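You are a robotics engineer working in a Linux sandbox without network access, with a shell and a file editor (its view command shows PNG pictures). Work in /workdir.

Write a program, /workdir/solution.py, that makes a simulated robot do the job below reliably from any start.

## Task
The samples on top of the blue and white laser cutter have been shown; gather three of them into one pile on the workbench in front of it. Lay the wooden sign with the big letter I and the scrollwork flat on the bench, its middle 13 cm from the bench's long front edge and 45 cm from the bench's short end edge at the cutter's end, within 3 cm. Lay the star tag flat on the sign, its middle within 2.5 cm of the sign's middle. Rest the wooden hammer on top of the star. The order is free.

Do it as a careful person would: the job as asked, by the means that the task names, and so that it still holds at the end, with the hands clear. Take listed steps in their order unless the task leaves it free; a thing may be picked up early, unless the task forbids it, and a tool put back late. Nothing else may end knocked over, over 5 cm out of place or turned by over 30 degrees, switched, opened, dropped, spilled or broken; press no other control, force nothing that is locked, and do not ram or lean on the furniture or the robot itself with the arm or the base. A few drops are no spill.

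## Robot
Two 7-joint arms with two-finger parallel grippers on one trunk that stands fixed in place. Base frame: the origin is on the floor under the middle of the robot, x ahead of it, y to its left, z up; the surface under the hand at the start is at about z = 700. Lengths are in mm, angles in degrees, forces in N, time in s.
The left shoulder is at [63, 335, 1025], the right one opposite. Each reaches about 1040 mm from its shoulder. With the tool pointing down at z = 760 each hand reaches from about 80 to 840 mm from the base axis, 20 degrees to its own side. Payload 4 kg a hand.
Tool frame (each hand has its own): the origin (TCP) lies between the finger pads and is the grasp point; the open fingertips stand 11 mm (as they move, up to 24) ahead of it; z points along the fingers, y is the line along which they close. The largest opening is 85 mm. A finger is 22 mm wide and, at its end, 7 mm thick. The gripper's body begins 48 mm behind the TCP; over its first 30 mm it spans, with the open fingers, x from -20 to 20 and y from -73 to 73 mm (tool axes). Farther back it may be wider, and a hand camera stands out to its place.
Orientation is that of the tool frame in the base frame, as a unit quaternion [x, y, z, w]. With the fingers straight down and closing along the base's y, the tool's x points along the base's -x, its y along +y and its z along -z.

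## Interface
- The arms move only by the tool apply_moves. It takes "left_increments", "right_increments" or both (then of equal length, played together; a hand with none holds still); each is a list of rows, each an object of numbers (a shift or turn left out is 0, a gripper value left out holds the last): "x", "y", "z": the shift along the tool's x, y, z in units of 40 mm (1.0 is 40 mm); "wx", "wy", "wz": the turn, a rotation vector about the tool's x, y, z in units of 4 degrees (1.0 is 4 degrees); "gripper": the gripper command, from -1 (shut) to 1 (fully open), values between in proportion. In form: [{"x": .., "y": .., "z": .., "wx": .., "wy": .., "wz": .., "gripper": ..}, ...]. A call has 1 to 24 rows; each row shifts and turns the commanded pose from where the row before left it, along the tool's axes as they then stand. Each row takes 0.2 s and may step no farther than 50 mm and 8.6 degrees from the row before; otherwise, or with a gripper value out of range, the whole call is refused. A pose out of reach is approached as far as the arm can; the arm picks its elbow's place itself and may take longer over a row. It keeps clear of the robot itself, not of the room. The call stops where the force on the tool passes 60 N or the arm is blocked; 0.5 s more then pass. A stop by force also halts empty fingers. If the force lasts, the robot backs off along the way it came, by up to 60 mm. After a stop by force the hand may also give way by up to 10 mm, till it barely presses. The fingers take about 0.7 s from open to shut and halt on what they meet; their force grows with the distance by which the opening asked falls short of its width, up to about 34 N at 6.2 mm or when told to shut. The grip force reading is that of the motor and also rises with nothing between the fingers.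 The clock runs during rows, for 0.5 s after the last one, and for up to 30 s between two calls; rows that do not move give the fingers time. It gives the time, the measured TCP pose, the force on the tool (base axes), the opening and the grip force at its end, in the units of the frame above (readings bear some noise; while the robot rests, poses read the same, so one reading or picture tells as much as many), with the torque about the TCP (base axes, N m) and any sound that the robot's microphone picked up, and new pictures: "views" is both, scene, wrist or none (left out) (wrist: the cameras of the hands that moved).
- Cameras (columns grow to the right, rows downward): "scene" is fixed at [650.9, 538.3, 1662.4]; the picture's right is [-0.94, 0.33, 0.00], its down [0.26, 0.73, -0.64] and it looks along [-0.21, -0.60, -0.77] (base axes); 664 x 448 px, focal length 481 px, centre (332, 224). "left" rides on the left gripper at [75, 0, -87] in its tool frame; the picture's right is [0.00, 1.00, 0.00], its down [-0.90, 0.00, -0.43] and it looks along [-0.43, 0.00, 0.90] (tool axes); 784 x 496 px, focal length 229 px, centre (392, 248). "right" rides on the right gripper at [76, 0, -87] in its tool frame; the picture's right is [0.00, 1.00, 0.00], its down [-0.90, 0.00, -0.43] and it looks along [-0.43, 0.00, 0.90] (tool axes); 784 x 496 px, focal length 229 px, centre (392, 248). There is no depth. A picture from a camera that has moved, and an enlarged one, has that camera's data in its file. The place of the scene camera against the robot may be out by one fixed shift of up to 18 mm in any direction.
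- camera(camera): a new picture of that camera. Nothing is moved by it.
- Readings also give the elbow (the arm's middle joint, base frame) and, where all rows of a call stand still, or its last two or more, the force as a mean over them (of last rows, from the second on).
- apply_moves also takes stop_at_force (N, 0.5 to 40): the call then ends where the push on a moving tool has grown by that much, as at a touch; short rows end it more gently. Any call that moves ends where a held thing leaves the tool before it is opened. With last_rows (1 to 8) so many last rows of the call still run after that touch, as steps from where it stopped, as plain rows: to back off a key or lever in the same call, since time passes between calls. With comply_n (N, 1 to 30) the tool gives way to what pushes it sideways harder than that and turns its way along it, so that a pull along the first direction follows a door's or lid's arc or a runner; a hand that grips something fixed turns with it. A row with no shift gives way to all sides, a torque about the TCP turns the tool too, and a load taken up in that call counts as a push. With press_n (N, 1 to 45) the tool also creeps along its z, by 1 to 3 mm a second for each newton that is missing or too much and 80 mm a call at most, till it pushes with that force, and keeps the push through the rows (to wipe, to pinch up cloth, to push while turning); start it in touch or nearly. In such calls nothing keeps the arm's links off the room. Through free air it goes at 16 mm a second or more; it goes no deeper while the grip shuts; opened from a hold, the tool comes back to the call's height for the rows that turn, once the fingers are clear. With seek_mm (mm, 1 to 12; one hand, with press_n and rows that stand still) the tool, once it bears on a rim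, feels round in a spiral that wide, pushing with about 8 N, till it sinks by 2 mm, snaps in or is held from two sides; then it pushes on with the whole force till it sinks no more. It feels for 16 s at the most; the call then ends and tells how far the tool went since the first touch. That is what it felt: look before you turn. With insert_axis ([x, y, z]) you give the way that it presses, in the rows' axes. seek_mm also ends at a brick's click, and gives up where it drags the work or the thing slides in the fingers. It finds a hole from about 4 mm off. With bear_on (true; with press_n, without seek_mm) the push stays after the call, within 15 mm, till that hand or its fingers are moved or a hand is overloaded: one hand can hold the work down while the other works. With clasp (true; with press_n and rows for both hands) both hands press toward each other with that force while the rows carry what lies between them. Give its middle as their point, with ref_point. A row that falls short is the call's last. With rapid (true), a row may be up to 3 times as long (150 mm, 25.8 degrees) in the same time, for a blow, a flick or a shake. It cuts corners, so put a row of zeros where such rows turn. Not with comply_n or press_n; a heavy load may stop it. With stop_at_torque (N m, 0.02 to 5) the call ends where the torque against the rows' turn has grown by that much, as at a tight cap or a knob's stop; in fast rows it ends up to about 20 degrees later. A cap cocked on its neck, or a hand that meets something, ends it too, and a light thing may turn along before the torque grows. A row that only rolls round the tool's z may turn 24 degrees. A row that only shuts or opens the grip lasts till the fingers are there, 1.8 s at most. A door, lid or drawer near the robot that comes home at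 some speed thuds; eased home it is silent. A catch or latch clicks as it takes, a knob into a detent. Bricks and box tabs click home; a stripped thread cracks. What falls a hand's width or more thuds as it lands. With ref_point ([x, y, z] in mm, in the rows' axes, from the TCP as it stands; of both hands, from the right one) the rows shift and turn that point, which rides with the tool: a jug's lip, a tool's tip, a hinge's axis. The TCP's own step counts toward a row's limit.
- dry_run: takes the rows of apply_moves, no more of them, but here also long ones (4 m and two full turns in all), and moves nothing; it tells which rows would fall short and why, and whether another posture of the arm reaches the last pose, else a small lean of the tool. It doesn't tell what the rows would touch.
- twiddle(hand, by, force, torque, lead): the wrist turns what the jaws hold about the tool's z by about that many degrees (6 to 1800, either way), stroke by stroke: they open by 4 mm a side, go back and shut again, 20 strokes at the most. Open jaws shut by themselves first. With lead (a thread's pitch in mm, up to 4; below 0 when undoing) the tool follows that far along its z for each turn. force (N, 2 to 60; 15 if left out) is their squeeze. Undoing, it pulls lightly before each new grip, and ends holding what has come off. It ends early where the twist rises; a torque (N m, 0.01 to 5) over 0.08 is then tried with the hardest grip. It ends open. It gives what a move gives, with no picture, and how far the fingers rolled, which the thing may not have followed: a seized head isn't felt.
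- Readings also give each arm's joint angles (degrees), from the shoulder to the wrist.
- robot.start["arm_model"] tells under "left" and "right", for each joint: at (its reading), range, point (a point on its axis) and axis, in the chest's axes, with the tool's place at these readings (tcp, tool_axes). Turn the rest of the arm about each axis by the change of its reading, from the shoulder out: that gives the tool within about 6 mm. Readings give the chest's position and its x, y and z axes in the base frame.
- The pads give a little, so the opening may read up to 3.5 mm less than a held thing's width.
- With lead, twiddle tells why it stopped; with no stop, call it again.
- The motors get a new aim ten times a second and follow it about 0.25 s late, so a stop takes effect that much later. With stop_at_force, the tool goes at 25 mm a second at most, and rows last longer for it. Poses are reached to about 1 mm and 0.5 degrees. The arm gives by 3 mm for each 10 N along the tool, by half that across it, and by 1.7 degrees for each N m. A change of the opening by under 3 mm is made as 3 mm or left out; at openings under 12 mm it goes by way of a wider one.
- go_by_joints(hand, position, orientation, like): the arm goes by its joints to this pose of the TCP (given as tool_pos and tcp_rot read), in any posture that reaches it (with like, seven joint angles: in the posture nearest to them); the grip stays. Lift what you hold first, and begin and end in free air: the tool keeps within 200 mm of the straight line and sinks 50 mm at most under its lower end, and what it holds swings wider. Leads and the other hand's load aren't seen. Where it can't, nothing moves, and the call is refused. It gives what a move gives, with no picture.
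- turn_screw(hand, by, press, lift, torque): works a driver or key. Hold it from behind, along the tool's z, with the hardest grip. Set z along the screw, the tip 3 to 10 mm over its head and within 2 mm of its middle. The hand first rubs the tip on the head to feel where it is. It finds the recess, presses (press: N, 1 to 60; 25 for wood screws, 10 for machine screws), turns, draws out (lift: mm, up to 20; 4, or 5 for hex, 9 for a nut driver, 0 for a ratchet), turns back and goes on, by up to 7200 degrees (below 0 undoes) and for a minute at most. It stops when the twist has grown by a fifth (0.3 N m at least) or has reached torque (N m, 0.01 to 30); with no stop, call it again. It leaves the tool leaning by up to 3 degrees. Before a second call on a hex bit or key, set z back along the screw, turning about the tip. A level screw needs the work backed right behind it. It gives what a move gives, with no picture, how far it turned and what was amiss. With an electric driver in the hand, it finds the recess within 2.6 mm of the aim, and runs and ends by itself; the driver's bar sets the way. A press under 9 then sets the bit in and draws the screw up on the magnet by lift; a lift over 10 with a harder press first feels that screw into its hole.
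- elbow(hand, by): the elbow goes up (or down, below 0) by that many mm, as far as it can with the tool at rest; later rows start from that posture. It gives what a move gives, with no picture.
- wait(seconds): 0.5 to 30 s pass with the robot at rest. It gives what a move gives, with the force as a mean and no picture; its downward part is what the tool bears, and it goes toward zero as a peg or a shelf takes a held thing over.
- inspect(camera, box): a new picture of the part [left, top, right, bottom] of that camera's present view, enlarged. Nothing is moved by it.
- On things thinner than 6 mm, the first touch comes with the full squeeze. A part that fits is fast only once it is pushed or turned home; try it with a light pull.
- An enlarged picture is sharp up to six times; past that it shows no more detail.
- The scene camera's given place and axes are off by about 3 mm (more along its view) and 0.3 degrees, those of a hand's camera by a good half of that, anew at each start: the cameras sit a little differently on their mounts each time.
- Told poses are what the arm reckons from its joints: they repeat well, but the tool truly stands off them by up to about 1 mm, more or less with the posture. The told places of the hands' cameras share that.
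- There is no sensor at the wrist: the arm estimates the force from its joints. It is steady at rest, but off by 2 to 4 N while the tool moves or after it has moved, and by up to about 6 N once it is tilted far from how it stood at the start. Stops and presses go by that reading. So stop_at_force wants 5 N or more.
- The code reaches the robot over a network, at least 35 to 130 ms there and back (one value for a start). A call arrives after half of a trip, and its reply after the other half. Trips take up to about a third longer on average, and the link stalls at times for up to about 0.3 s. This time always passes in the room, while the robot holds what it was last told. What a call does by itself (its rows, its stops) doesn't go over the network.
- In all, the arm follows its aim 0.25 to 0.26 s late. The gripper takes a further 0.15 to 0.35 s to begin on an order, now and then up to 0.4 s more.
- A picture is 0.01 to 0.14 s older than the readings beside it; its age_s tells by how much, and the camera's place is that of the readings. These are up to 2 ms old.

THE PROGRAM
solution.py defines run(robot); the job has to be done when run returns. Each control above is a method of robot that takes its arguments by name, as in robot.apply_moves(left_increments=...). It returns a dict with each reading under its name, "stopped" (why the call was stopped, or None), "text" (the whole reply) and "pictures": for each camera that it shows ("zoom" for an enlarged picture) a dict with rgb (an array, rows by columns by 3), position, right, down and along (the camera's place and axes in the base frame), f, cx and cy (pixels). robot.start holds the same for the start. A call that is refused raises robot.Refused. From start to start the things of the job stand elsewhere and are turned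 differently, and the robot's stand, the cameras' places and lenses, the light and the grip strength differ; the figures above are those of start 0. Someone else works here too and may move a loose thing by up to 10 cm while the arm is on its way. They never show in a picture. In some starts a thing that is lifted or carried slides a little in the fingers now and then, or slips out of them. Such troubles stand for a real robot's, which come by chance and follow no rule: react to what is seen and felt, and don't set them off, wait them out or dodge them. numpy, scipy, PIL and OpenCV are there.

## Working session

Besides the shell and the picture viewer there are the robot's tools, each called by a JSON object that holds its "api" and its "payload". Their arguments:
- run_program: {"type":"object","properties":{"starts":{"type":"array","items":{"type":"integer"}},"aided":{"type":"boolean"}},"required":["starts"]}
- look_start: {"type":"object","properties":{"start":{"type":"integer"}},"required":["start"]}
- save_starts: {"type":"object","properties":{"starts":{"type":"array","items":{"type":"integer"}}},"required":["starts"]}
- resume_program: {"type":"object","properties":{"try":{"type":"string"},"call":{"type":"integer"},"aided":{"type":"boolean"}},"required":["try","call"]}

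Start 0 reads:
t: 0.0
left_tool_pos: [342.8, 153.7, 1213.7]
left_tcp_rot: [0.0, 1.0, 0.0, -0.001]
left_wrist_force: [0.0, 0.0, 0.0]
left_moment: [0.0, 0.0, 0.0]
left_gripper_width: 85.1
left_grasp_force: 0.0
left_joint angles: [31.2, 4.0, -0.5, 71.5, 0.0, 104.6, 148.3]
left_elbow: [88.0, 319.2, 1444.9]
right_tool_pos: [364.0, -95.9, 1183.6]
right_tcp_rot: [0.0, 1.0, 0.0, 0.0]
right_wrist_force: [0.0, 0.0, 0.0]
right_moment: [0.0, 0.0, 0.0]
right_gripper_width: 85.1
right_grasp_force: 0.0
right_joint angles: [37.1, 10.2, -0.4, 69.9, 0.1, 100.0, 142.5]
right_elbow: [123.1, -289.0, 1439.1]
chest position: [-0.0, -0.1, 1024.7]
chest axes: [[1.0, -0.0002, 0.0], [0.0002, 1.0, 0.0], [0.0, 0.0, 1.0]]
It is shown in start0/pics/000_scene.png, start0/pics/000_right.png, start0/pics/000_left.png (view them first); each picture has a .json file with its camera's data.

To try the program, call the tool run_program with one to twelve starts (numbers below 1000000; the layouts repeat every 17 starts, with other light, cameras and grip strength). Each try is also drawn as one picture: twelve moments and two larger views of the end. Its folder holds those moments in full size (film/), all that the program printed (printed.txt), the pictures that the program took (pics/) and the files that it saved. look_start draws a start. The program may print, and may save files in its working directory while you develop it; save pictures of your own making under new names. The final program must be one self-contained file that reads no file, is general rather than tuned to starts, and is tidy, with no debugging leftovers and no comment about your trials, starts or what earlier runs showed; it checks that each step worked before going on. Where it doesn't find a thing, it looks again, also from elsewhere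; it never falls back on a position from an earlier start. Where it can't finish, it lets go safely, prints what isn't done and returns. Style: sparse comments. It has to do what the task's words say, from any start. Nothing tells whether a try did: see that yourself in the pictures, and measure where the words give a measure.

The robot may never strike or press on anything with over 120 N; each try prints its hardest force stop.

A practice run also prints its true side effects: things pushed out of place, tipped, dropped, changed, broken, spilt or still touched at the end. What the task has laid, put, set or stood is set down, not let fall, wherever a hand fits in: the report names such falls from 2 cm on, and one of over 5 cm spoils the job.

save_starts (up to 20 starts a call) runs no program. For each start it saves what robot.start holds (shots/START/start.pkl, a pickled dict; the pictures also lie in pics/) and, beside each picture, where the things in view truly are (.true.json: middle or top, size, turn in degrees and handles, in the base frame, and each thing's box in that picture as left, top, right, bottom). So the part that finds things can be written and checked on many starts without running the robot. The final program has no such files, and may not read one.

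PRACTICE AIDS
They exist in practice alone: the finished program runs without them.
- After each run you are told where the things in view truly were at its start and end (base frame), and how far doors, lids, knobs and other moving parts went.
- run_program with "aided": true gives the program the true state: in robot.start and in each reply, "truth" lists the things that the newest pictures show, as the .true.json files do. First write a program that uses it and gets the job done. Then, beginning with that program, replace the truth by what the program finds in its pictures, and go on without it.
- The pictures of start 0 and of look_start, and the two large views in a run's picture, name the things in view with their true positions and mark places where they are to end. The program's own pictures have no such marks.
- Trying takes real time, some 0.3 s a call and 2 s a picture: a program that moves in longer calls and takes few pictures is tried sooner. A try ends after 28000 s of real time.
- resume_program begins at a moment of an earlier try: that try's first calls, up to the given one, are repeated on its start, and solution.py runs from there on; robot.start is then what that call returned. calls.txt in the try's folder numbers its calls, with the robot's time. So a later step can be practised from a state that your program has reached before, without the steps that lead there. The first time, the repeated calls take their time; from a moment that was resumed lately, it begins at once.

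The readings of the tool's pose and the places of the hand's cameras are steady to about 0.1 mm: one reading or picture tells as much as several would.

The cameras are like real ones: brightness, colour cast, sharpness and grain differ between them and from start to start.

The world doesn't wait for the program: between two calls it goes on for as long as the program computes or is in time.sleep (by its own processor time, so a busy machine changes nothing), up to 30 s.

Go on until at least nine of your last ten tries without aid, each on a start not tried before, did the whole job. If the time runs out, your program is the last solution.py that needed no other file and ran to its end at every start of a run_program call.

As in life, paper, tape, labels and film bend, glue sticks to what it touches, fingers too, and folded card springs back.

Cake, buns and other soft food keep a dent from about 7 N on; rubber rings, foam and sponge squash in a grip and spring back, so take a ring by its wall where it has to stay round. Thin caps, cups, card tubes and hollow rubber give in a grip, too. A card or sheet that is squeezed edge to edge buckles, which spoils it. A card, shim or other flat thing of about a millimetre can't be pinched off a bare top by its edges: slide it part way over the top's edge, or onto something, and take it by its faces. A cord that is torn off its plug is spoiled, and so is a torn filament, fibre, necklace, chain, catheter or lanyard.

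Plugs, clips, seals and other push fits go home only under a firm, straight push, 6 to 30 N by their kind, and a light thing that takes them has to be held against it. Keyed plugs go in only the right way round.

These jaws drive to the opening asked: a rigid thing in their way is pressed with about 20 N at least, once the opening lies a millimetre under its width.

```bash
cd /workdir; ls -laR . | head -50; cat start0/pics/*.json; nproc; free -g; python3 -c "import cv2, scipy, numpy, PIL; print(cv2.__version__, scipy.__version__, numpy.__version__, PIL.__version__)"; pip list 2>/dev/null
```

```text
.:
total 16
drwxr-xr-x  4 agent agent 4096 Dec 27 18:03 .
drwxr-xr-x 22 root  root  4096 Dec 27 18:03 ..
drwxr-xr-x  2 agent agent 4096 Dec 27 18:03 pics
drwxr-xr-x  3 agent agent 4096 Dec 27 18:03 start0

./pics:
total 8
drwxr-xr-x 2 agent agent 4096 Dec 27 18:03 .
drwxr-xr-x 4 agent agent 4096 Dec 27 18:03 ..

./start0:
total 12
drwxr-xr-x 3 agent agent 4096 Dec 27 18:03 .
drwxr-xr-x 4 agent agent 4096 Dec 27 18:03 ..
drwxr-xr-x 2 agent agent 4096 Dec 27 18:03 pics

./start0/pics:
total 1604
drwxr-xr-x 2 agent agent   4096 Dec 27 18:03 .
drwxr-xr-x 3 agent agent   4096 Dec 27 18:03 ..
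-rw-r--r-- 1 agent agent    193 Jan  1  1970 000_left.json
-rw-r--r-- 1 agent agent 532069 Jan  1  1970 000_left.png
-rw-r--r-- 1 agent agent    193 Jan  1  1970 000_right.json
-rw-r--r-- 1 agent agent 600813 Jan  1  1970 000_right.png
-rw-r--r-- 1 agent agent    196 Jan  1  1970 000_scene.json
-rw-r--r-- 1 agent agent 483907 Jan  1  1970 000_scene.png
{"position": [268.0, 154.2, 1301.4], "right": [0.0001, 1.0, 0.0016], "down": [0.9031, -0.0008, 0.4296], "along": [0.4296, 0.0014, -0.9031], "f": 228.7, "cx": 392.0, "cy": 248.0, "age_s": 0.034}{"position": [288.7, -96.4, 1270.9], "right": [0.0009, 1.0, 0.0011], "down": [0.9026, -0.0013, 0.4305], "along": [0.4305, 0.0006, -0.9026], "f": 228.7, "cx": 392.0, "cy": 248.0, "age_s": 0.026}{"position": [650.9, 538.3, 1662.4], "right": [-0.9429, 0.3331, 0.0], "down": [0.2569, 0.7272, -0.6366], "along": [-0.2121, -0.6002, -0.7712], "f": 480.7, "cx": 332.0, "cy": 224.0, "age_s": 0.022}2
               total        used        free      shared  buff/cache   available
Mem:               3           0           3           0           0           3
Swap:              0           0           0
4.12.0 1.16.1 2.3.5 12.3.0
```

View /workdir/start0/pics/000_scene.png

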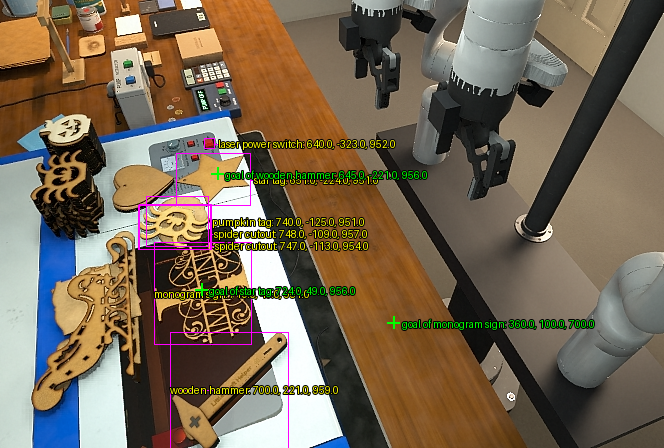

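View /workdir/start0/pics/000_right.png

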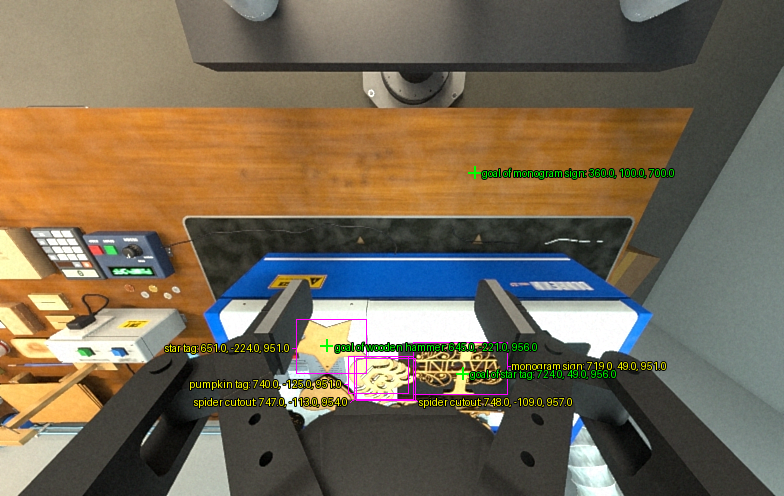

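View /workdir/start0/pics/000_left.png

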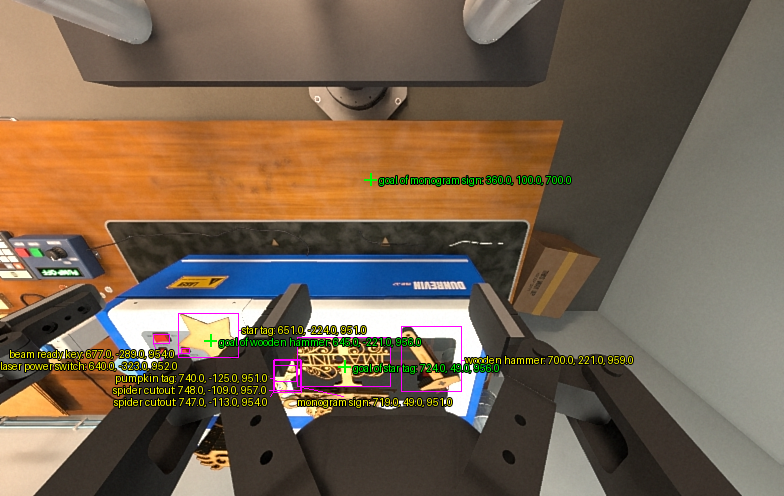

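{"api": "save_starts", "payload": {"starts": [0,1,2,3,4,5,6,7,8,9,10,11,12,13,14,15,16]}}

```text
shots/0: start.pkl, pics/000_scene.true.json, pics/000_right.true.json, pics/000_left.true.json
shots/1: start.pkl, pics/000_scene.true.json, pics/000_right.true.json, pics/000_left.true.json
shots/2: start.pkl, pics/000_scene.true.json, pics/000_right.true.json, pics/000_left.true.json
shots/3: start.pkl, pics/000_scene.true.json, pics/000_right.true.json, pics/000_left.true.json
shots/4: start.pkl, pics/000_scene.true.json, pics/000_right.true.json, pics/000_left.true.json
shots/5: start.pkl, pics/000_scene.true.json, pics/000_right.true.json, pics/000_left.true.json
shots/6: start.pkl, pics/000_scene.true.json, pics/000_right.true.json, pics/000_left.true.json
shots/7: start.pkl, pics/000_scene.true.json, pics/000_right.true.json, pics/000_left.true.json
shots/8: start.pkl, pics/000_scene.true.json, pics/000_right.true.json, pics/000_left.true.json
shots/9: start.pkl, pics/000_scene.true.json, pics/000_right.true.json, pics/000_left.true.json
shots/10: start.pkl, pics/000_scene.true.json, pics/000_right.true.json, pics/000_left.true.json
shots/11: start.pkl, pics/000_scene.true.json, pics/000_right.true.json, pics/000_left.true.json
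shots/12: start.pkl, pics/000_scene.true.json, pics/000_right.true.json, pics/000_left.true.json
shots/13: start.pkl, pics/000_scene.true.json, pics/000_right.true.json, pics/000_left.true.json
shots/14: start.pkl, pics/000_scene.true.json, pics/000_right.true.json, pics/000_left.true.json
shots/15: start.pkl, pics/000_scene.true.json, pics/000_right.true.json, pics/000_left.true.json
shots/16: start.pkl, pics/000_scene.true.json, pics/000_right.true.json, pics/000_left.true.json
```

```bash
cd /workdir; ls -la shots/0 shots/0/pics; for c in scene left right; do python3 -m json.tool --compact shots/0/pics/000_$c.true.json; done; python3 -c "
import pickle
s=pickle.load(open('shots/0/start.pkl','rb'))
for k,v in s.items():
    if k=='pictures':
        for c,p in v.items(): print(c,{a:(b if a!='rgb' else b.shape) for a,b in p.items()})
    else: print(repr(k),repr(v))
"
```

```text
shots/0:
total 3168
drwxr-xr-x  3 agent agent    4096 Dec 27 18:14 .
drwxr-xr-x 19 agent agent    4096 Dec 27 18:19 ..
drwxr-xr-x  2 agent agent    4096 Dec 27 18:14 pics
-rw-r--r--  1 agent agent 3230252 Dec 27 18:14 start.pkl

shots/0/pics:
total 1680
drwxr-xr-x 2 agent agent   4096 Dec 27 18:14 .
drwxr-xr-x 3 agent agent   4096 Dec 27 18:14 ..
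-rw-r--r-- 1 agent agent    193 Jan  1  1970 000_left.json
-rw-r--r-- 1 agent agent 555095 Jan  1  1970 000_left.png
-rw-r--r-- 1 agent agent   1638 Jan  1  1970 000_left.true.json
-rw-r--r-- 1 agent agent    193 Jan  1  1970 000_right.json
-rw-r--r-- 1 agent agent 637290 Jan  1  1970 000_right.png
-rw-r--r-- 1 agent agent   1551 Jan  1  1970 000_right.true.json
-rw-r--r-- 1 agent agent    196 Jan  1  1970 000_scene.json
-rw-r--r-- 1 agent agent 490915 Jan  1  1970 000_scene.png
-rw-r--r-- 1 agent agent   1609 Jan  1  1970 000_scene.true.json
{"time_s":0.0,"things":[{"name":"monogram sign","centre":[719.0,49.0,951.0],"size":[201.0,155.0,3.0],"yaw":-90.0,"tilt":0,"foot_top_z":[950.0,953.0],"box":[154,242,251,344]},{"name":"bench front","top":[360.0,-620.0,700.0],"size":[2240.0,240.0],"yaw":-90.0},{"name":"star tag","centre":[651.0,-224.0,951.0],"size":[153.0,150.0,3.0],"yaw":-90.0,"tilt":0,"foot_top_z":[950.0,953.0],"box":[176,153,250,205]},{"name":"wooden hammer","centre":[700.0,221.0,959.0],"size":[191.0,99.0,18.0],"yaw":29.0,"tilt":0,"foot_top_z":[950.0,968.0],"box":[170,332,288,448]},{"name":"laser power switch","centre":[640.0,-323.0,952.0],"handles":[[640.0,-316.0,955.0],[640.0,-329.0,958.0]],"moves":"turns","axis":[-1.0,0.0,0.0],"pivot":[640.0,-323.0,951.0],"now":11.0,"shut_open":[-11.0,11.0],"box":[204,138,214,148]},{"name":"beam ready key","centre":[677.0,-289.0,954.0],"handles":[[677.0,-289.0,957.0]],"moves":"slides","axis":[0.0,0.0,-1.0],"now":-0.0,"shut_open":[0.0,3.0]},{"name":"pumpkin tag","centre":[740.0,-125.0,951.0],"size":[123.0,118.0,3.0],"yaw":-90.0,"tilt":0,"foot_top_z":[950.0,953.0],"box":[146,196,208,246]},{"name":"spider cutout","centre":[748.0,-109.0,957.0],"size":[131.0,90.0,3.0],"yaw":-36.0,"tilt":0,"foot_top_z":[956.0,959.0],"box":[138,205,210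,249]},{"name":"spider cutout","centre":[747.0,-113.0,954.0],"size":[131.0,90.0,3.0],"yaw":-38.0,"tilt":0,"foot_top_z":[953.0,956.0],"box":[139,204,211,249]}]}
{"time_s":0.0,"things":[{"name":"monogram sign","centre":[719.0,49.0,951.0],"size":[201.0,155.0,3.0],"yaw":-90.0,"tilt":0,"foot_top_z":[950.0,953.0],"box":[297,337,390,386]},{"name":"bench front","top":[360.0,-620.0,700.0],"size":[2240.0,240.0],"yaw":-90.0},{"name":"star tag","centre":[651.0,-224.0,951.0],"size":[153.0,150.0,3.0],"yaw":-90.0,"tilt":0,"foot_top_z":[950.0,953.0],"box":[178,313,238,357]},{"name":"wooden hammer","centre":[700.0,221.0,959.0],"size":[191.0,99.0,18.0],"yaw":29.0,"tilt":0,"foot_top_z":[950.0,968.0],"box":[401,326,461,391]},{"name":"laser power switch","centre":[640.0,-323.0,952.0],"handles":[[640.0,-316.0,955.0],[640.0,-329.0,958.0]],"moves":"turns","axis":[-1.0,0.0,0.0],"pivot":[640.0,-323.0,951.0],"now":11.0,"shut_open":[-11.0,11.0],"box":[153,334,169,343]},{"name":"beam ready key","centre":[677.0,-289.0,954.0],"handles":[[677.0,-289.0,957.0]],"moves":"slides","axis":[0.0,0.0,-1.0],"now":-0.0,"shut_open":[0.0,3.0],"box":[181,348,189,353]},{"name":"pumpkin tag","centre":[740.0,-125.0,951.0],"size":[123.0,118.0,3.0],"yaw":-90.0,"tilt":0,"foot_top_z":[950.0,953.0],"box":[274,365,296,381]},{"name":"spider cutout","centre":[748.0,-109.0,957.0],"size":[131.0,90.0,3.0],"yaw":-36.0,"tilt":0,"foot_top_z":[956.0,959.0],"box":[273,360,301,392]},{"name":"spider cutout","centre":[747.0,-113.0,954.0],"size":[131.0,90.0,3.0],"yaw":-38.0,"tilt":0,"foot_top_z":[953.0,956.0],"box":[274,359,300,390]}]}
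{"time_s":0.0,"things":[{"name":"monogram sign","centre":[719.0,49.0,951.0],"size":[201.0,155.0,3.0],"yaw":-90.0,"tilt":0,"foot_top_z":[950.0,953.0],"box":[413,342,507,394]},{"name":"bench front","top":[360.0,-620.0,700.0],"size":[2240.0,240.0],"yaw":-90.0},{"name":"star tag","centre":[651.0,-224.0,951.0],"size":[153.0,150.0,3.0],"yaw":-90.0,"tilt":0,"foot_top_z":[950.0,953.0],"box":[296,319,366,373]},{"name":"wooden hammer","centre":[700.0,221.0,959.0],"size":[191.0,99.0,18.0],"yaw":29.0,"tilt":0,"foot_top_z":[950.0,968.0]},{"name":"laser power switch","centre":[640.0,-323.0,952.0],"handles":[[640.0,-316.0,955.0],[640.0,-329.0,958.0]],"moves":"turns","axis":[-1.0,0.0,0.0],"pivot":[640.0,-323.0,951.0],"now":11.0,"shut_open":[-11.0,11.0]},{"name":"beam ready key","centre":[677.0,-289.0,954.0],"handles":[[677.0,-289.0,957.0]],"moves":"slides","axis":[0.0,0.0,-1.0],"now":-0.0,"shut_open":[0.0,3.0]},{"name":"pumpkin tag","centre":[740.0,-125.0,951.0],"size":[123.0,118.0,3.0],"yaw":-90.0,"tilt":0,"foot_top_z":[950.0,953.0],"box":[348,356,408,393]},{"name":"spider cutout","centre":[748.0,-109.0,957.0],"size":[131.0,90.0,3.0],"yaw":-36.0,"tilt":0,"foot_top_z":[956.0,959.0],"box":[356,358,415,400]},{"name":"spider cutout","centre":[747.0,-113.0,954.0],"size":[131.0,90.0,3.0],"yaw":-38.0,"tilt":0,"foot_top_z":[953.0,956.0],"box":[354,356,413,399]}]}
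'stopped' None
'text' 't: 0.0\nleft_tool_pos: [342.8, 153.7, 1213.7]\nleft_tcp_rot: [0.0, 1.0, 0.0, -0.001]\nleft_wrist_force: [0.0, 0.0, 0.0]\nleft_moment: [0.0, 0.0, 0.0]\nleft_gripper_width: 85.1\nleft_grasp_force: 0.0\nleft_joint angles: [31.2, 4.0, -0.5, 71.5, 0.0, 104.6, 148.3]\nleft_elbow: [88.0, 319.2, 1444.9]\nright_tool_pos: [364.0, -95.9, 1183.6]\nright_tcp_rot: [0.0, 1.0, 0.0, 0.0]\nright_wrist_force: [0.0, 0.0, 0.0]\nright_moment: [0.0, 0.0, 0.0]\nright_gripper_width: 85.1\nright_grasp_force: 0.0\nright_joint angles: [37.1, 10.2, -0.4, 69.9, 0.1, 100.0, 142.5]\nright_elbow: [123.1, -289.0, 1439.1]\nchest position: [-0.0, -0.1, 1024.7]\nchest axes: [[1.0, -0.0002, 0.0], [0.0002, 1.0, 0.0], [0.0, 0.0, 1.0]]'
't' 0.0
'left_tool_pos' [342.8, 153.7, 1213.7]
'left_tcp_rot' [0.0, 1.0, 0.0, -0.001]
'left_wrist_force' [0.0, 0.0, 0.0]
'left_moment' [0.0, 0.0, 0.0]
'left_gripper_width' 85.1
'left_grasp_force' 0.0
'left_joint angles' [31.2, 4.0, -0.5, 71.5, 0.0, 104.6, 148.3]
'left_elbow' [88.0, 319.2, 1444.9]
'right_tool_pos' [364.0, -95.9, 1183.6]
'right_tcp_rot' [0.0, 1.0, 0.0, 0.0]
'right_wrist_force' [0.0, 0.0, 0.0]
'right_moment' [0.0, 0.0, 0.0]
'right_gripper_width' 85.1
'right_grasp_force' 0.0
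'right_joint angles' [37.1, 10.2, -0.4, 69.9, 0.1, 100.0, 142.5]
'right_elbow' [123.1, -289.0, 1439.1]
'chest position' [-0.0, -0.1, 1024.7]
'chest axes' [[1.0, -0.0002, 0.0], [0.0002, 1.0, 0.0], [0.0, 0.0, 1.0]]
scene {'position': array([ 650.9,  538.3, 1662.4]), 'right': array([-0.9429,  0.3331,  0.    ]), 'down': array([ 0.2569,  0.7272, -0.6366]), 'along': array([-0.2121, -0.6002, -0.7712]), 'f': 480.7, 'cx': 332.0, 'cy': 224.0, 'age_s': 0.022, 'rgb': (448, 664, 3)}
right {'position': array([ 288.7,  -96.4, 1270.9]), 'right': array([9.0e-04, 1.0e+00, 1.1e-03]), 'down': array([ 0.9026, -0.0013,  0.4305]), 'along': array([ 4.305e-01,  6.000e-04, -9.026e-01]), 'f': 228.7, 'cx': 392.0, 'cy': 248.0, 'age_s': 0.026, 'rgb': (496, 784, 3)}
left {'position': array([ 268. ,  154.2, 1301.4]), 'right': array([1.0e-04, 1.0e+00, 1.6e-03]), 'down': array([ 9.031e-01, -8.000e-04,  4.296e-01]), 'along': array([ 0.4296,  0.0014, -0.9031]), 'f': 228.7, 'cx': 392.0, 'cy': 248.0, 'age_s': 0.034, 'rgb': (496, 784, 3)}
'arm_model' {'left': {'at': [31.23, 4.01, -0.5, 71.5, 0.02, 104.55, 148.28], 'range': [[-175.0, 175.0], [-126.0, 126.0], [-175.0, 175.0], [2.0, 145.0], [-175.0, 175.0], [-117.0, 117.0], [-175.0, 175.0]], 'point': [[60.0, 330.0, -128.4], [62.8, 334.6, 0.0], [78.7, 332.4, 209.9], [87.9, 319.4, 419.7], [256.2, 207.9, 471.9], [343.4, 153.8, 498.4], [343.1, 153.7, 330.9]], 'axis': [[0.0, 0.0, -1.0], [0.5184, 0.8551, 0.0], [0.0598, -0.0363, 0.9976], [0.5258, 0.8506, -0.0006], [0.8236, -0.509, 0.2501], [0.5257, 0.8507, -0.0002], [-0.0011, 0.0004, -1.0]], 'slides': [False, False, False, False, False, False, False], 'tcp': [342.9, 153.8, 188.9], 'tool_axes': [[-1.0, -0.0001, 0.0011], [-0.0001, 1.0, 0.0004], [-0.0011, 0.0004, -1.0]]}, 'right': {'at': [37.1, 10.19, -0.43, 69.86, 0.08,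 99.96, 142.46], 'range': [[-175.0, 175.0], [-126.0, 126.0], [-175.0, 175.0], [2.0, 145.0], [-175.0, 175.0], [-117.0, 117.0], [-175.0, 175.0]], 'point': [[60.0, -330.0, -128.4], [63.2, -334.3, 0.0], [96.8, -316.9, 207.1], [122.6, -289.4, 414.1], [281.6, -159.3, 450.1], [364.2, -95.6, 468.4], [364.1, -95.6, 301.0]], 'axis': [[0.0, 0.0, 1.0], [-0.6032, 0.7976, 0.0], [-0.1411, -0.1068, -0.9842], [-0.6091, 0.7931, 0.0013], [-0.7813, -0.5998, -0.1727], [-0.609, 0.7932, -0.0001], [0.0002, 0.0003, 1.0]], 'slides': [False, False, False, False, False, False, False], 'tcp': [364.0, -95.6, 158.9], 'tool_axes': [[-1.0, 0.0005, 0.0002], [0.0005, 1.0, -0.0003], [-0.0002, -0.0003, -1.0]]}}
```

View /workdir/shots/0/pics/000_scene.png

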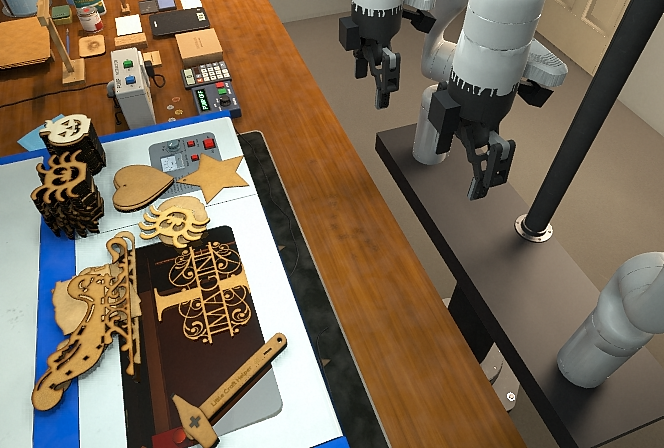

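```bash
cd /workdir; mkdir -p dev view; cat > dev/mont.py <<'E'
import cv2, numpy as np, json, pickle
ims=[]
for s in range(17):
    im=cv2.imread(f'shots/{s}/pics/000_scene.png')
    cv2.putText(im,str(s),(600,40),0,1,(0,255,0),2)
    ims.append(im)
    st=pickle.load(open(f'shots/{s}/start.pkl','rb'))
    T={}
    for c in ('scene','left','right'):
        for t in json.load(open(f'shots/{s}/pics/000_{c}.true.json'))['things']:
            T[t['name']+(str(t.get('foot_top_z')) if 'spider' in t['name'] else '')]=t
    print('---',s,st['left_tool_pos'],st['right_tool_pos'],st['chest position'],st['pictures']['scene']['position'],st['pictures']['scene']['f'],st['pictures']['left']['f'],st['pictures']['right']['f'],im.shape, st['pictures']['left']['rgb'].shape)
    for n,t in T.items():
        print('  ',n,t.get('centre',t.get('top')),t.get('size'),t.get('yaw'),t.get('tilt'))
ims.append(np.zeros_like(ims[0]))
ims=[cv2.resize(i,(664,448)) for i in ims]
for k in range(3):
    cv2.imwrite(f'view/m{k}.png',np.vstack([np.hstack(ims[k*6:k*6+3]),np.hstack(ims[k*6+3:k*6+6])]))
E
python3 dev/mont.py
```

```text
--- 0 [342.8, 153.7, 1213.7] [364.0, -95.9, 1183.6] [-0.0, -0.1, 1024.7] [ 650.9  538.3 1662.4] 480.7 228.7 228.7 (448, 664, 3) (496, 784, 3)
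   monogram sign [719.0, 49.0, 951.0] [201.0, 155.0, 3.0] -90.0 0
   bench front [360.0, -620.0, 700.0] [2240.0, 240.0] -90.0 None
   star tag [651.0, -224.0, 951.0] [153.0, 150.0, 3.0] -90.0 0
   wooden hammer [700.0, 221.0, 959.0] [191.0, 99.0, 18.0] 29.0 0
   laser power switch [640.0, -323.0, 952.0] None None None
   beam ready key [677.0, -289.0, 954.0] None None None
   pumpkin tag [740.0, -125.0, 951.0] [123.0, 118.0, 3.0] -90.0 0
   spider cutout[956.0, 959.0] [748.0, -109.0, 957.0] [131.0, 90.0, 3.0] -36.0 0
   spider cutout[953.0, 956.0] [747.0, -113.0, 954.0] [131.0, 90.0, 3.0] -38.0 0
--- 1 [322.1, 193.4, 1198.0] [346.5, -146.0, 1193.1] [0.0, 0.0, 1024.9] [ 759.1 -678.1 1495.9] 474.6 228.7 228.7 (448, 664, 3) (496, 784, 3)
   monogram sign [769.0, 49.0, 951.0] [201.0, 155.0, 3.0] -90.0 0
   bench front [410.0, -620.0, 700.0] [2240.0, 240.0] -90.0 None
   star tag [701.0, -224.0, 951.0] [153.0, 150.0, 3.0] -90.0 0
   wooden hammer [775.0, 279.0, 959.0] [191.0, 99.0, 18.0] -15.0 0
--- 2 [359.4, 111.4, 1171.9] [343.2, -153.8, 1199.1] [-0.1, -0.0, 1024.7] [1065.7  107.6 1555.1] 527.0 228.7 228.7 (448, 664, 3) (496, 784, 3)
   monogram sign [669.0, -1.0, 951.0] [201.0, 155.0, 3.0] -90.0 0
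   bench front [310.0, -670.0, 700.0] [2240.0, 240.0] -90.0 None
   star tag [601.0, -274.0, 951.0] [153.0, 150.0, 3.0] -90.0 0
   wooden hammer [640.0, 188.0, 959.0] [191.0, 99.0, 18.0] 11.0 0
   laser lid [672.0, 53.0, 945.0] None None None
   laser power switch [590.0, -373.0, 952.0] None None None
   beam ready key [626.0, -339.0, 954.0] None None None
   pumpkin tag [690.0, -175.0, 951.0] [123.0, 118.0, 3.0] -90.0 0
   spider cutout[956.0, 959.0] [698.0, -159.0, 957.0] [131.0, 90.0, 3.0] -36.0 0
   spider cutout[953.0, 956.0] [697.0, -163.0, 954.0] [131.0, 90.0, 3.0] -38.0 0
   test pulse key [627.0, -387.0, 954.0] None None None
--- 3 [326.8, 185.5, 1184.9] [358.0, -117.3, 1178.0] [-0.0, -0.1, 1024.9] [ 957.   -92.9 1657.4] 488.1 228.7 228.7 (448, 664, 3) (496, 784, 3)
   monogram sign [669.0, 99.0, 951.0] [201.0, 155.0, 3.0] -90.0 0
   bench front [310.0, -570.0, 700.0] [2240.0, 240.0] -90.0 None
   star tag [601.0, -174.0, 951.0] [153.0, 150.0, 3.0] -90.0 0
   wooden hammer [626.0, 317.0, 959.0] [191.0, 99.0, 18.0] 105.0 0
   laser power switch [590.0, -273.0, 952.0] None None None
   beam ready key [627.0, -239.0, 954.0] None None None
   test pulse key [627.0, -287.0, 954.0] None None None
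   pumpkin tag [690.0, -75.0, 951.0] [123.0, 118.0, 3.0] -90.0 0
   spider cutout[956.0, 959.0] [698.0, -59.0, 957.0] [131.0, 90.0, 3.0] -36.0 0
   spider cutout[953.0, 956.0] [697.0, -63.0, 954.0] [131.0, 90.0, 3.0] -38.0 0
   tube current knob [665.0, -289.0, 959.0] None None None
   laser lid [672.0, 153.0, 945.0] None None None
--- 4 [337.2, 166.7, 1201.0] [344.6, -150.4, 1198.3] [0.1, -0.0, 1024.7] [1132.   131.7 1531.2] 567.1 228.7 228.7 (448, 664, 3) (496, 784, 3)
   monogram sign [719.0, 49.0, 951.0] [201.0, 155.0, 3.0] -90.0 0
   bench front [360.0, -620.0, 700.0] [2240.0, 240.0] -90.0 None
   star tag [651.0, -224.0, 951.0] [153.0, 150.0, 3.0] -90.0 0
   wooden hammer [657.0, 253.0, 959.0] [191.0, 99.0, 18.0] 39.0 0
   laser power switch [640.0, -323.0, 952.0] None None None
   beam ready key [677.0, -289.0, 954.0] None None None
--- 5 [350.0, 137.5, 1163.8] [354.1, -125.7, 1211.8] [0.1, -0.2, 1024.8] [1109.3  -69.  1566.9] 543.3 228.7 228.7 (448, 664, 3) (496, 784, 3)
   monogram sign [719.0, 49.0, 951.0] [201.0, 155.0, 3.0] -90.0 0
   bench front [360.0, -620.0, 700.0] [2240.0, 240.0] -90.0 None
   star tag [651.0, -224.0, 951.0] [153.0, 150.0, 3.0] -90.0 0
   wooden hammer [740.0, 255.0, 959.0] [191.0, 99.0, 18.0] -103.0 0
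   laser lid [722.0, 103.0, 945.0] None None None
   laser power switch [640.0, -323.0, 952.0] None None None
   beam ready key [677.0, -289.0, 954.0] None None None
--- 6 [404.2, 219.3, 1162.7] [447.7, -105.2, 1124.2] [-0.1, 0.0, 1024.7] [ 782.  -472.8 1586.8] 429.5 228.7 228.7 (448, 664, 3) (496, 784, 3)
   monogram sign [719.0, 99.0, 951.0] [201.0, 155.0, 3.0] -90.0 0
   bench front [360.0, -570.0, 700.0] [2240.0, 240.0] -90.0 None
   star tag [651.0, -174.0, 951.0] [153.0, 150.0, 3.0] -90.0 0
   wooden hammer [706.0, 308.0, 959.0] [191.0, 99.0, 18.0] -46.0 0
   laser power switch [640.0, -273.0, 952.0] None None None
   beam ready key [677.0, -239.0, 954.0] None None None
   pumpkin tag [740.0, -75.0, 951.0] [123.0, 118.0, 3.0] -90.0 0
   test pulse key [677.0, -287.0, 954.0] None None None
   spider cutout[956.0, 959.0] [748.0, -59.0, 957.0] [131.0, 90.0, 3.0] -36.0 0
   spider cutout[953.0, 956.0] [747.0, -63.0, 954.0] [131.0, 90.0, 3.0] -38.0 0
   tube current knob [715.0, -289.0, 959.0] None None None
   laser lid [722.0, 153.0, 945.0] None None None
   heart tag [790.0, -186.0, 951.0] [116.0, 123.0, 3.0] -87.0 0
--- 7 [424.5, 176.9, 1155.5] [439.9, -133.7, 1124.2] [-0.0, 0.2, 1025.0] [1175.1  169.3 1976.5] 615.4 228.7 228.7 (448, 664, 3) (496, 784, 3)
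   monogram sign [719.0, 49.0, 951.0] [201.0, 155.0, 3.0] -90.0 0
   bench front [360.0, -620.0, 700.0] [2240.0, 240.0] -90.0 None
   star tag [651.0, -224.0, 951.0] [153.0, 150.0, 3.0] -90.0 0
   wooden hammer [676.0, 260.0, 959.0] [191.0, 99.0, 18.0] 91.0 0
   laser power switch [640.0, -323.0, 952.0] None None None
   beam ready key [677.0, -289.0, 954.0] None None None
   pumpkin tag [740.0, -125.0, 951.0] [123.0, 118.0, 3.0] -90.0 0
   spider cutout[956.0, 959.0] [748.0, -109.0, 957.0] [131.0, 90.0, 3.0] -36.0 0
   spider cutout[953.0, 956.0] [747.0, -113.0, 954.0] [131.0, 90.0, 3.0] -38.0 0
   test pulse key [677.0, -337.0, 954.0] None None None
   laser lid [722.0, 103.0, 945.0] None None None
   tube current knob [715.0, -339.0, 959.0] None None None
   heart tag [790.0, -236.0, 951.0] [116.0, 123.0, 3.0] -87.0 0
--- 8 [389.0, 245.1, 1155.3] [362.2, -102.5, 1204.9] [0.1, -0.1, 1024.8] [ 638.8 -508.2 1671.5] 416.9 228.7 228.7 (448, 664, 3) (496, 784, 3)
   monogram sign [719.0, 49.0, 951.0] [201.0, 155.0, 3.0] -90.0 0
   bench front [360.0, -620.0, 700.0] [2240.0, 240.0] -90.0 None
   star tag [651.0, -224.0, 951.0] [153.0, 150.0, 3.0] -90.0 0
   wooden hammer [708.0, 252.0, 959.0] [191.0, 99.0, 18.0] 56.0 0
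   laser lid [722.0, 103.0, 945.0] None None None
   laser power switch [640.0, -323.0, 952.0] None None None
   beam ready key [677.0, -289.0, 954.0] None None None
   pumpkin tag [740.0, -125.0, 951.0] [123.0, 118.0, 3.0] -90.0 0
--- 9 [342.9, 155.3, 1170.8] [349.3, -142.1, 1192.4] [0.1, -0.2, 1024.9] [1172.2 -160.9 1974.9] 615.4 228.7 228.7 (448, 664, 3) (496, 784, 3)
   monogram sign [769.0, 49.0, 951.0] [201.0, 155.0, 3.0] -90.0 0
   bench front [410.0, -620.0, 700.0] [2240.0, 240.0] -90.0 None
   star tag [701.0, -224.0, 951.0] [153.0, 150.0, 3.0] -90.0 0
   wooden hammer [726.0, 198.0, 959.0] [191.0, 99.0, 18.0] 164.0 0
--- 10 [380.1, 259.1, 1202.1] [452.1, -82.4, 1123.8] [-0.1, 0.0, 1024.8] [ 875.4  550.1 1702.1] 480.7 228.7 228.7 (448, 664, 3) (496, 784, 3)
   monogram sign [719.0, 99.0, 951.0] [201.0, 155.0, 3.0] -90.0 0
   bench front [360.0, -570.0, 700.0] [2240.0, 240.0] -90.0 None
   star tag [651.0, -174.0, 951.0] [153.0, 150.0, 3.0] -90.0 0
   wooden hammer [789.0, 339.0, 959.0] [191.0, 99.0, 18.0] 20.0 0
   laser power switch [640.0, -273.0, 952.0] None None None
   beam ready key [677.0, -239.0, 954.0] None None None
   pumpkin tag [740.0, -75.0, 951.0] [123.0, 118.0, 3.0] -90.0 0
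   spider cutout[956.0, 959.0] [748.0, -59.0, 957.0] [131.0, 90.0, 3.0] -36.0 0
   spider cutout[953.0, 956.0] [747.0, -63.0, 954.0] [131.0, 90.0, 3.0] -38.0 0
   test pulse key [677.0, -287.0, 954.0] None None None
   tube current knob [715.0, -289.0, 959.0] None None None
   heart tag [790.0, -186.0, 951.0] [116.0, 123.0, 3.0] -87.0 0
   laser lid [722.0, 153.0, 945.0] None None None
--- 11 [385.5, 250.5, 1124.0] [368.0, -81.7, 1212.2] [0.1, 0.1, 1024.6] [ 946.9 -302.4 1568.8] 486.4 228.7 228.7 (448, 664, 3) (496, 784, 3)
   monogram sign [669.0, 99.0, 951.0] [201.0, 155.0, 3.0] -90.0 0
   bench front [310.0, -570.0, 700.0] [2240.0, 240.0] -90.0 None
   star tag [601.0, -174.0, 951.0] [153.0, 150.0, 3.0] -90.0 0
   wooden hammer [656.0, 321.0, 959.0] [191.0, 99.0, 18.0] -130.0 0
   laser lid [672.0, 153.0, 945.0] None None None
   laser power switch [590.0, -273.0, 952.0] None None None
   beam ready key [627.0, -239.0, 954.0] None None None
   pumpkin tag [690.0, -75.0, 951.0] [123.0, 118.0, 3.0] -90.0 0
   spider cutout[956.0, 959.0] [698.0, -59.0, 957.0] [131.0, 90.0, 3.0] -36.0 0
   spider cutout[953.0, 956.0] [697.0, -63.0, 954.0] [131.0, 90.0, 3.0] -38.0 0
   test pulse key [627.0, -287.0, 954.0] None None None
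   spare lead [486.0, 200.0, 703.0] None None None
   board scrap [483.0, 184.0, 701.0] [32.0, 30.0, 3.0] -90.0 0
   tube current knob [665.0, -289.0, 959.0] None None None
--- 12 [329.9, 180.7, 1193.2] [435.9, -146.3, 1124.1] [0.0, 0.1, 1024.8] [1024.9 -297.3 1652.3] 498.1 228.7 228.7 (448, 664, 3) (496, 784, 3)
   monogram sign [656.0, 87.0, 951.0] [201.0, 155.0, 3.0] -90.0 0
   bench front [310.0, -620.0, 700.0] [2240.0, 240.0] -90.0 None
   star tag [601.0, -224.0, 951.0] [153.0, 150.0, 3.0] -90.0 0
   wooden hammer [752.0, 285.0, 959.0] [191.0, 99.0, 18.0] -13.0 0
   laser power switch [590.0, -323.0, 952.0] None None None
   beam ready key [627.0, -289.0, 954.0] None None None
   pumpkin tag [690.0, -125.0, 951.0] [123.0, 118.0, 3.0] -90.0 0
   spider cutout[956.0, 959.0] [698.0, -109.0, 957.0] [131.0, 90.0, 3.0] -36.0 0
   spider cutout[953.0, 956.0] [697.0, -113.0, 954.0] [131.0, 90.0, 3.0] -38.0 0
   test pulse key [627.0, -337.0, 954.0] None None None
   tube current knob [665.0, -339.0, 959.0] None None None
   heart tag [740.0, -236.0, 951.0] [116.0, 123.0, 3.0] -87.0 0
   laser lid [672.0, 103.0, 945.0] None None None
--- 13 [380.7, 258.0, 1173.7] [355.8, -121.3, 1188.9] [-0.2, 0.0, 1024.8] [ 953.3  637.1 1434.6] 569.6 228.7 228.7 (448, 664, 3) (496, 784, 3)
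   monogram sign [719.0, 99.0, 951.0] [201.0, 155.0, 3.0] -90.0 0
   bench front [360.0, -570.0, 700.0] [2240.0, 240.0] -90.0 None
   star tag [651.0, -174.0, 951.0] [153.0, 150.0, 3.0] -90.0 0
   wooden hammer [672.0, 301.0, 959.0] [191.0, 99.0, 18.0] -44.0 0
   laser power switch [640.0, -273.0, 952.0] None None None
   beam ready key [677.0, -239.0, 954.0] None None None
   laser lid [722.0, 153.0, 945.0] None None None
   test pulse key [677.0, -287.0, 954.0] None None None
   pumpkin tag [740.0, -75.0, 951.0] [123.0, 118.0, 3.0] -90.0 0
--- 14 [353.7, 126.5, 1175.4] [430.4, -161.0, 1146.3] [0.2, 0.2, 1024.6] [1096.5  313.5 1501.9] 511.5 228.7 228.7 (448, 664, 3) (496, 784, 3)
   monogram sign [769.0, -1.0, 951.0] [201.0, 155.0, 3.0] -90.0 0
   bench front [410.0, -670.0, 700.0] [2240.0, 240.0] -90.0 None
   star tag [701.0, -274.0, 951.0] [153.0, 150.0, 3.0] -90.0 0
   wooden hammer [740.0, 185.0, 959.0] [191.0, 99.0, 18.0] -159.0 0
   laser power switch [690.0, -373.0, 952.0] None None None
   beam ready key [726.0, -339.0, 954.0] None None None
   pumpkin tag [790.0, -175.0, 951.0] [123.0, 118.0, 3.0] -90.0 0
   spider cutout[956.0, 959.0] [798.0, -159.0, 957.0] [131.0, 90.0, 3.0] -36.0 0
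   spider cutout[953.0, 956.0] [797.0, -163.0, 954.0] [131.0, 90.0, 3.0] -38.0 0
   test pulse key [727.0, -387.0, 954.0] None None None
   tube current knob [764.0, -389.0, 959.0] None None None
--- 15 [391.3, 241.5, 1152.6] [372.6, -54.6, 1186.5] [-0.0, -0.1, 1025.0] [1273.3   63.5 1524.8] 508.8 228.7 228.7 (448, 664, 3) (496, 784, 3)
   monogram sign [722.0, 126.0, 951.0] [201.0, 155.0, 3.0] -90.0 0
   bench front [410.0, -570.0, 700.0] [2240.0, 240.0] -90.0 None
   star tag [701.0, -174.0, 951.0] [153.0, 150.0, 3.0] -90.0 0
   wooden hammer [858.0, 319.0, 959.0] [191.0, 99.0, 18.0] 162.0 0
   laser lid [772.0, 153.0, 945.0] None None None
--- 16 [322.8, 193.2, 1214.2] [425.3, -174.7, 1124.1] [-0.1, 0.1, 1024.8] [ 833.  -365.9 1667.6] 398.3 228.7 228.7 (448, 664, 3) (496, 784, 3)
   monogram sign [719.0, 49.0, 951.0] [201.0, 155.0, 3.0] -90.0 0
   bench front [360.0, -620.0, 700.0] [2240.0, 240.0] -90.0 None
   star tag [651.0, -224.0, 951.0] [153.0, 150.0, 3.0] -90.0 0
   wooden hammer [652.0, 224.0, 959.0] [191.0, 99.0, 18.0] 165.0 0
   laser power switch [640.0, -323.0, 952.0] None None None
   beam ready key [677.0, -289.0, 954.0] None None None
   test pulse key [677.0, -337.0, 954.0] None None None
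   pumpkin tag [740.0, -125.0, 951.0] [123.0, 118.0, 3.0] -90.0 0
   spider cutout[956.0, 959.0] [748.0, -109.0, 957.0] [131.0, 90.0, 3.0] -36.0 0
   spider cutout[953.0, 956.0] [747.0, -113.0, 954.0] [131.0, 90.0, 3.0] -38.0 0
   tube current knob [715.0, -339.0, 959.0] None None None
   heart tag [790.0, -236.0, 951.0] [116.0, 123.0, 3.0] -87.0 0
   board scrap [535.0, -182.0, 701.0] [23.0, 22.0, 3.0] -90.0 0
```

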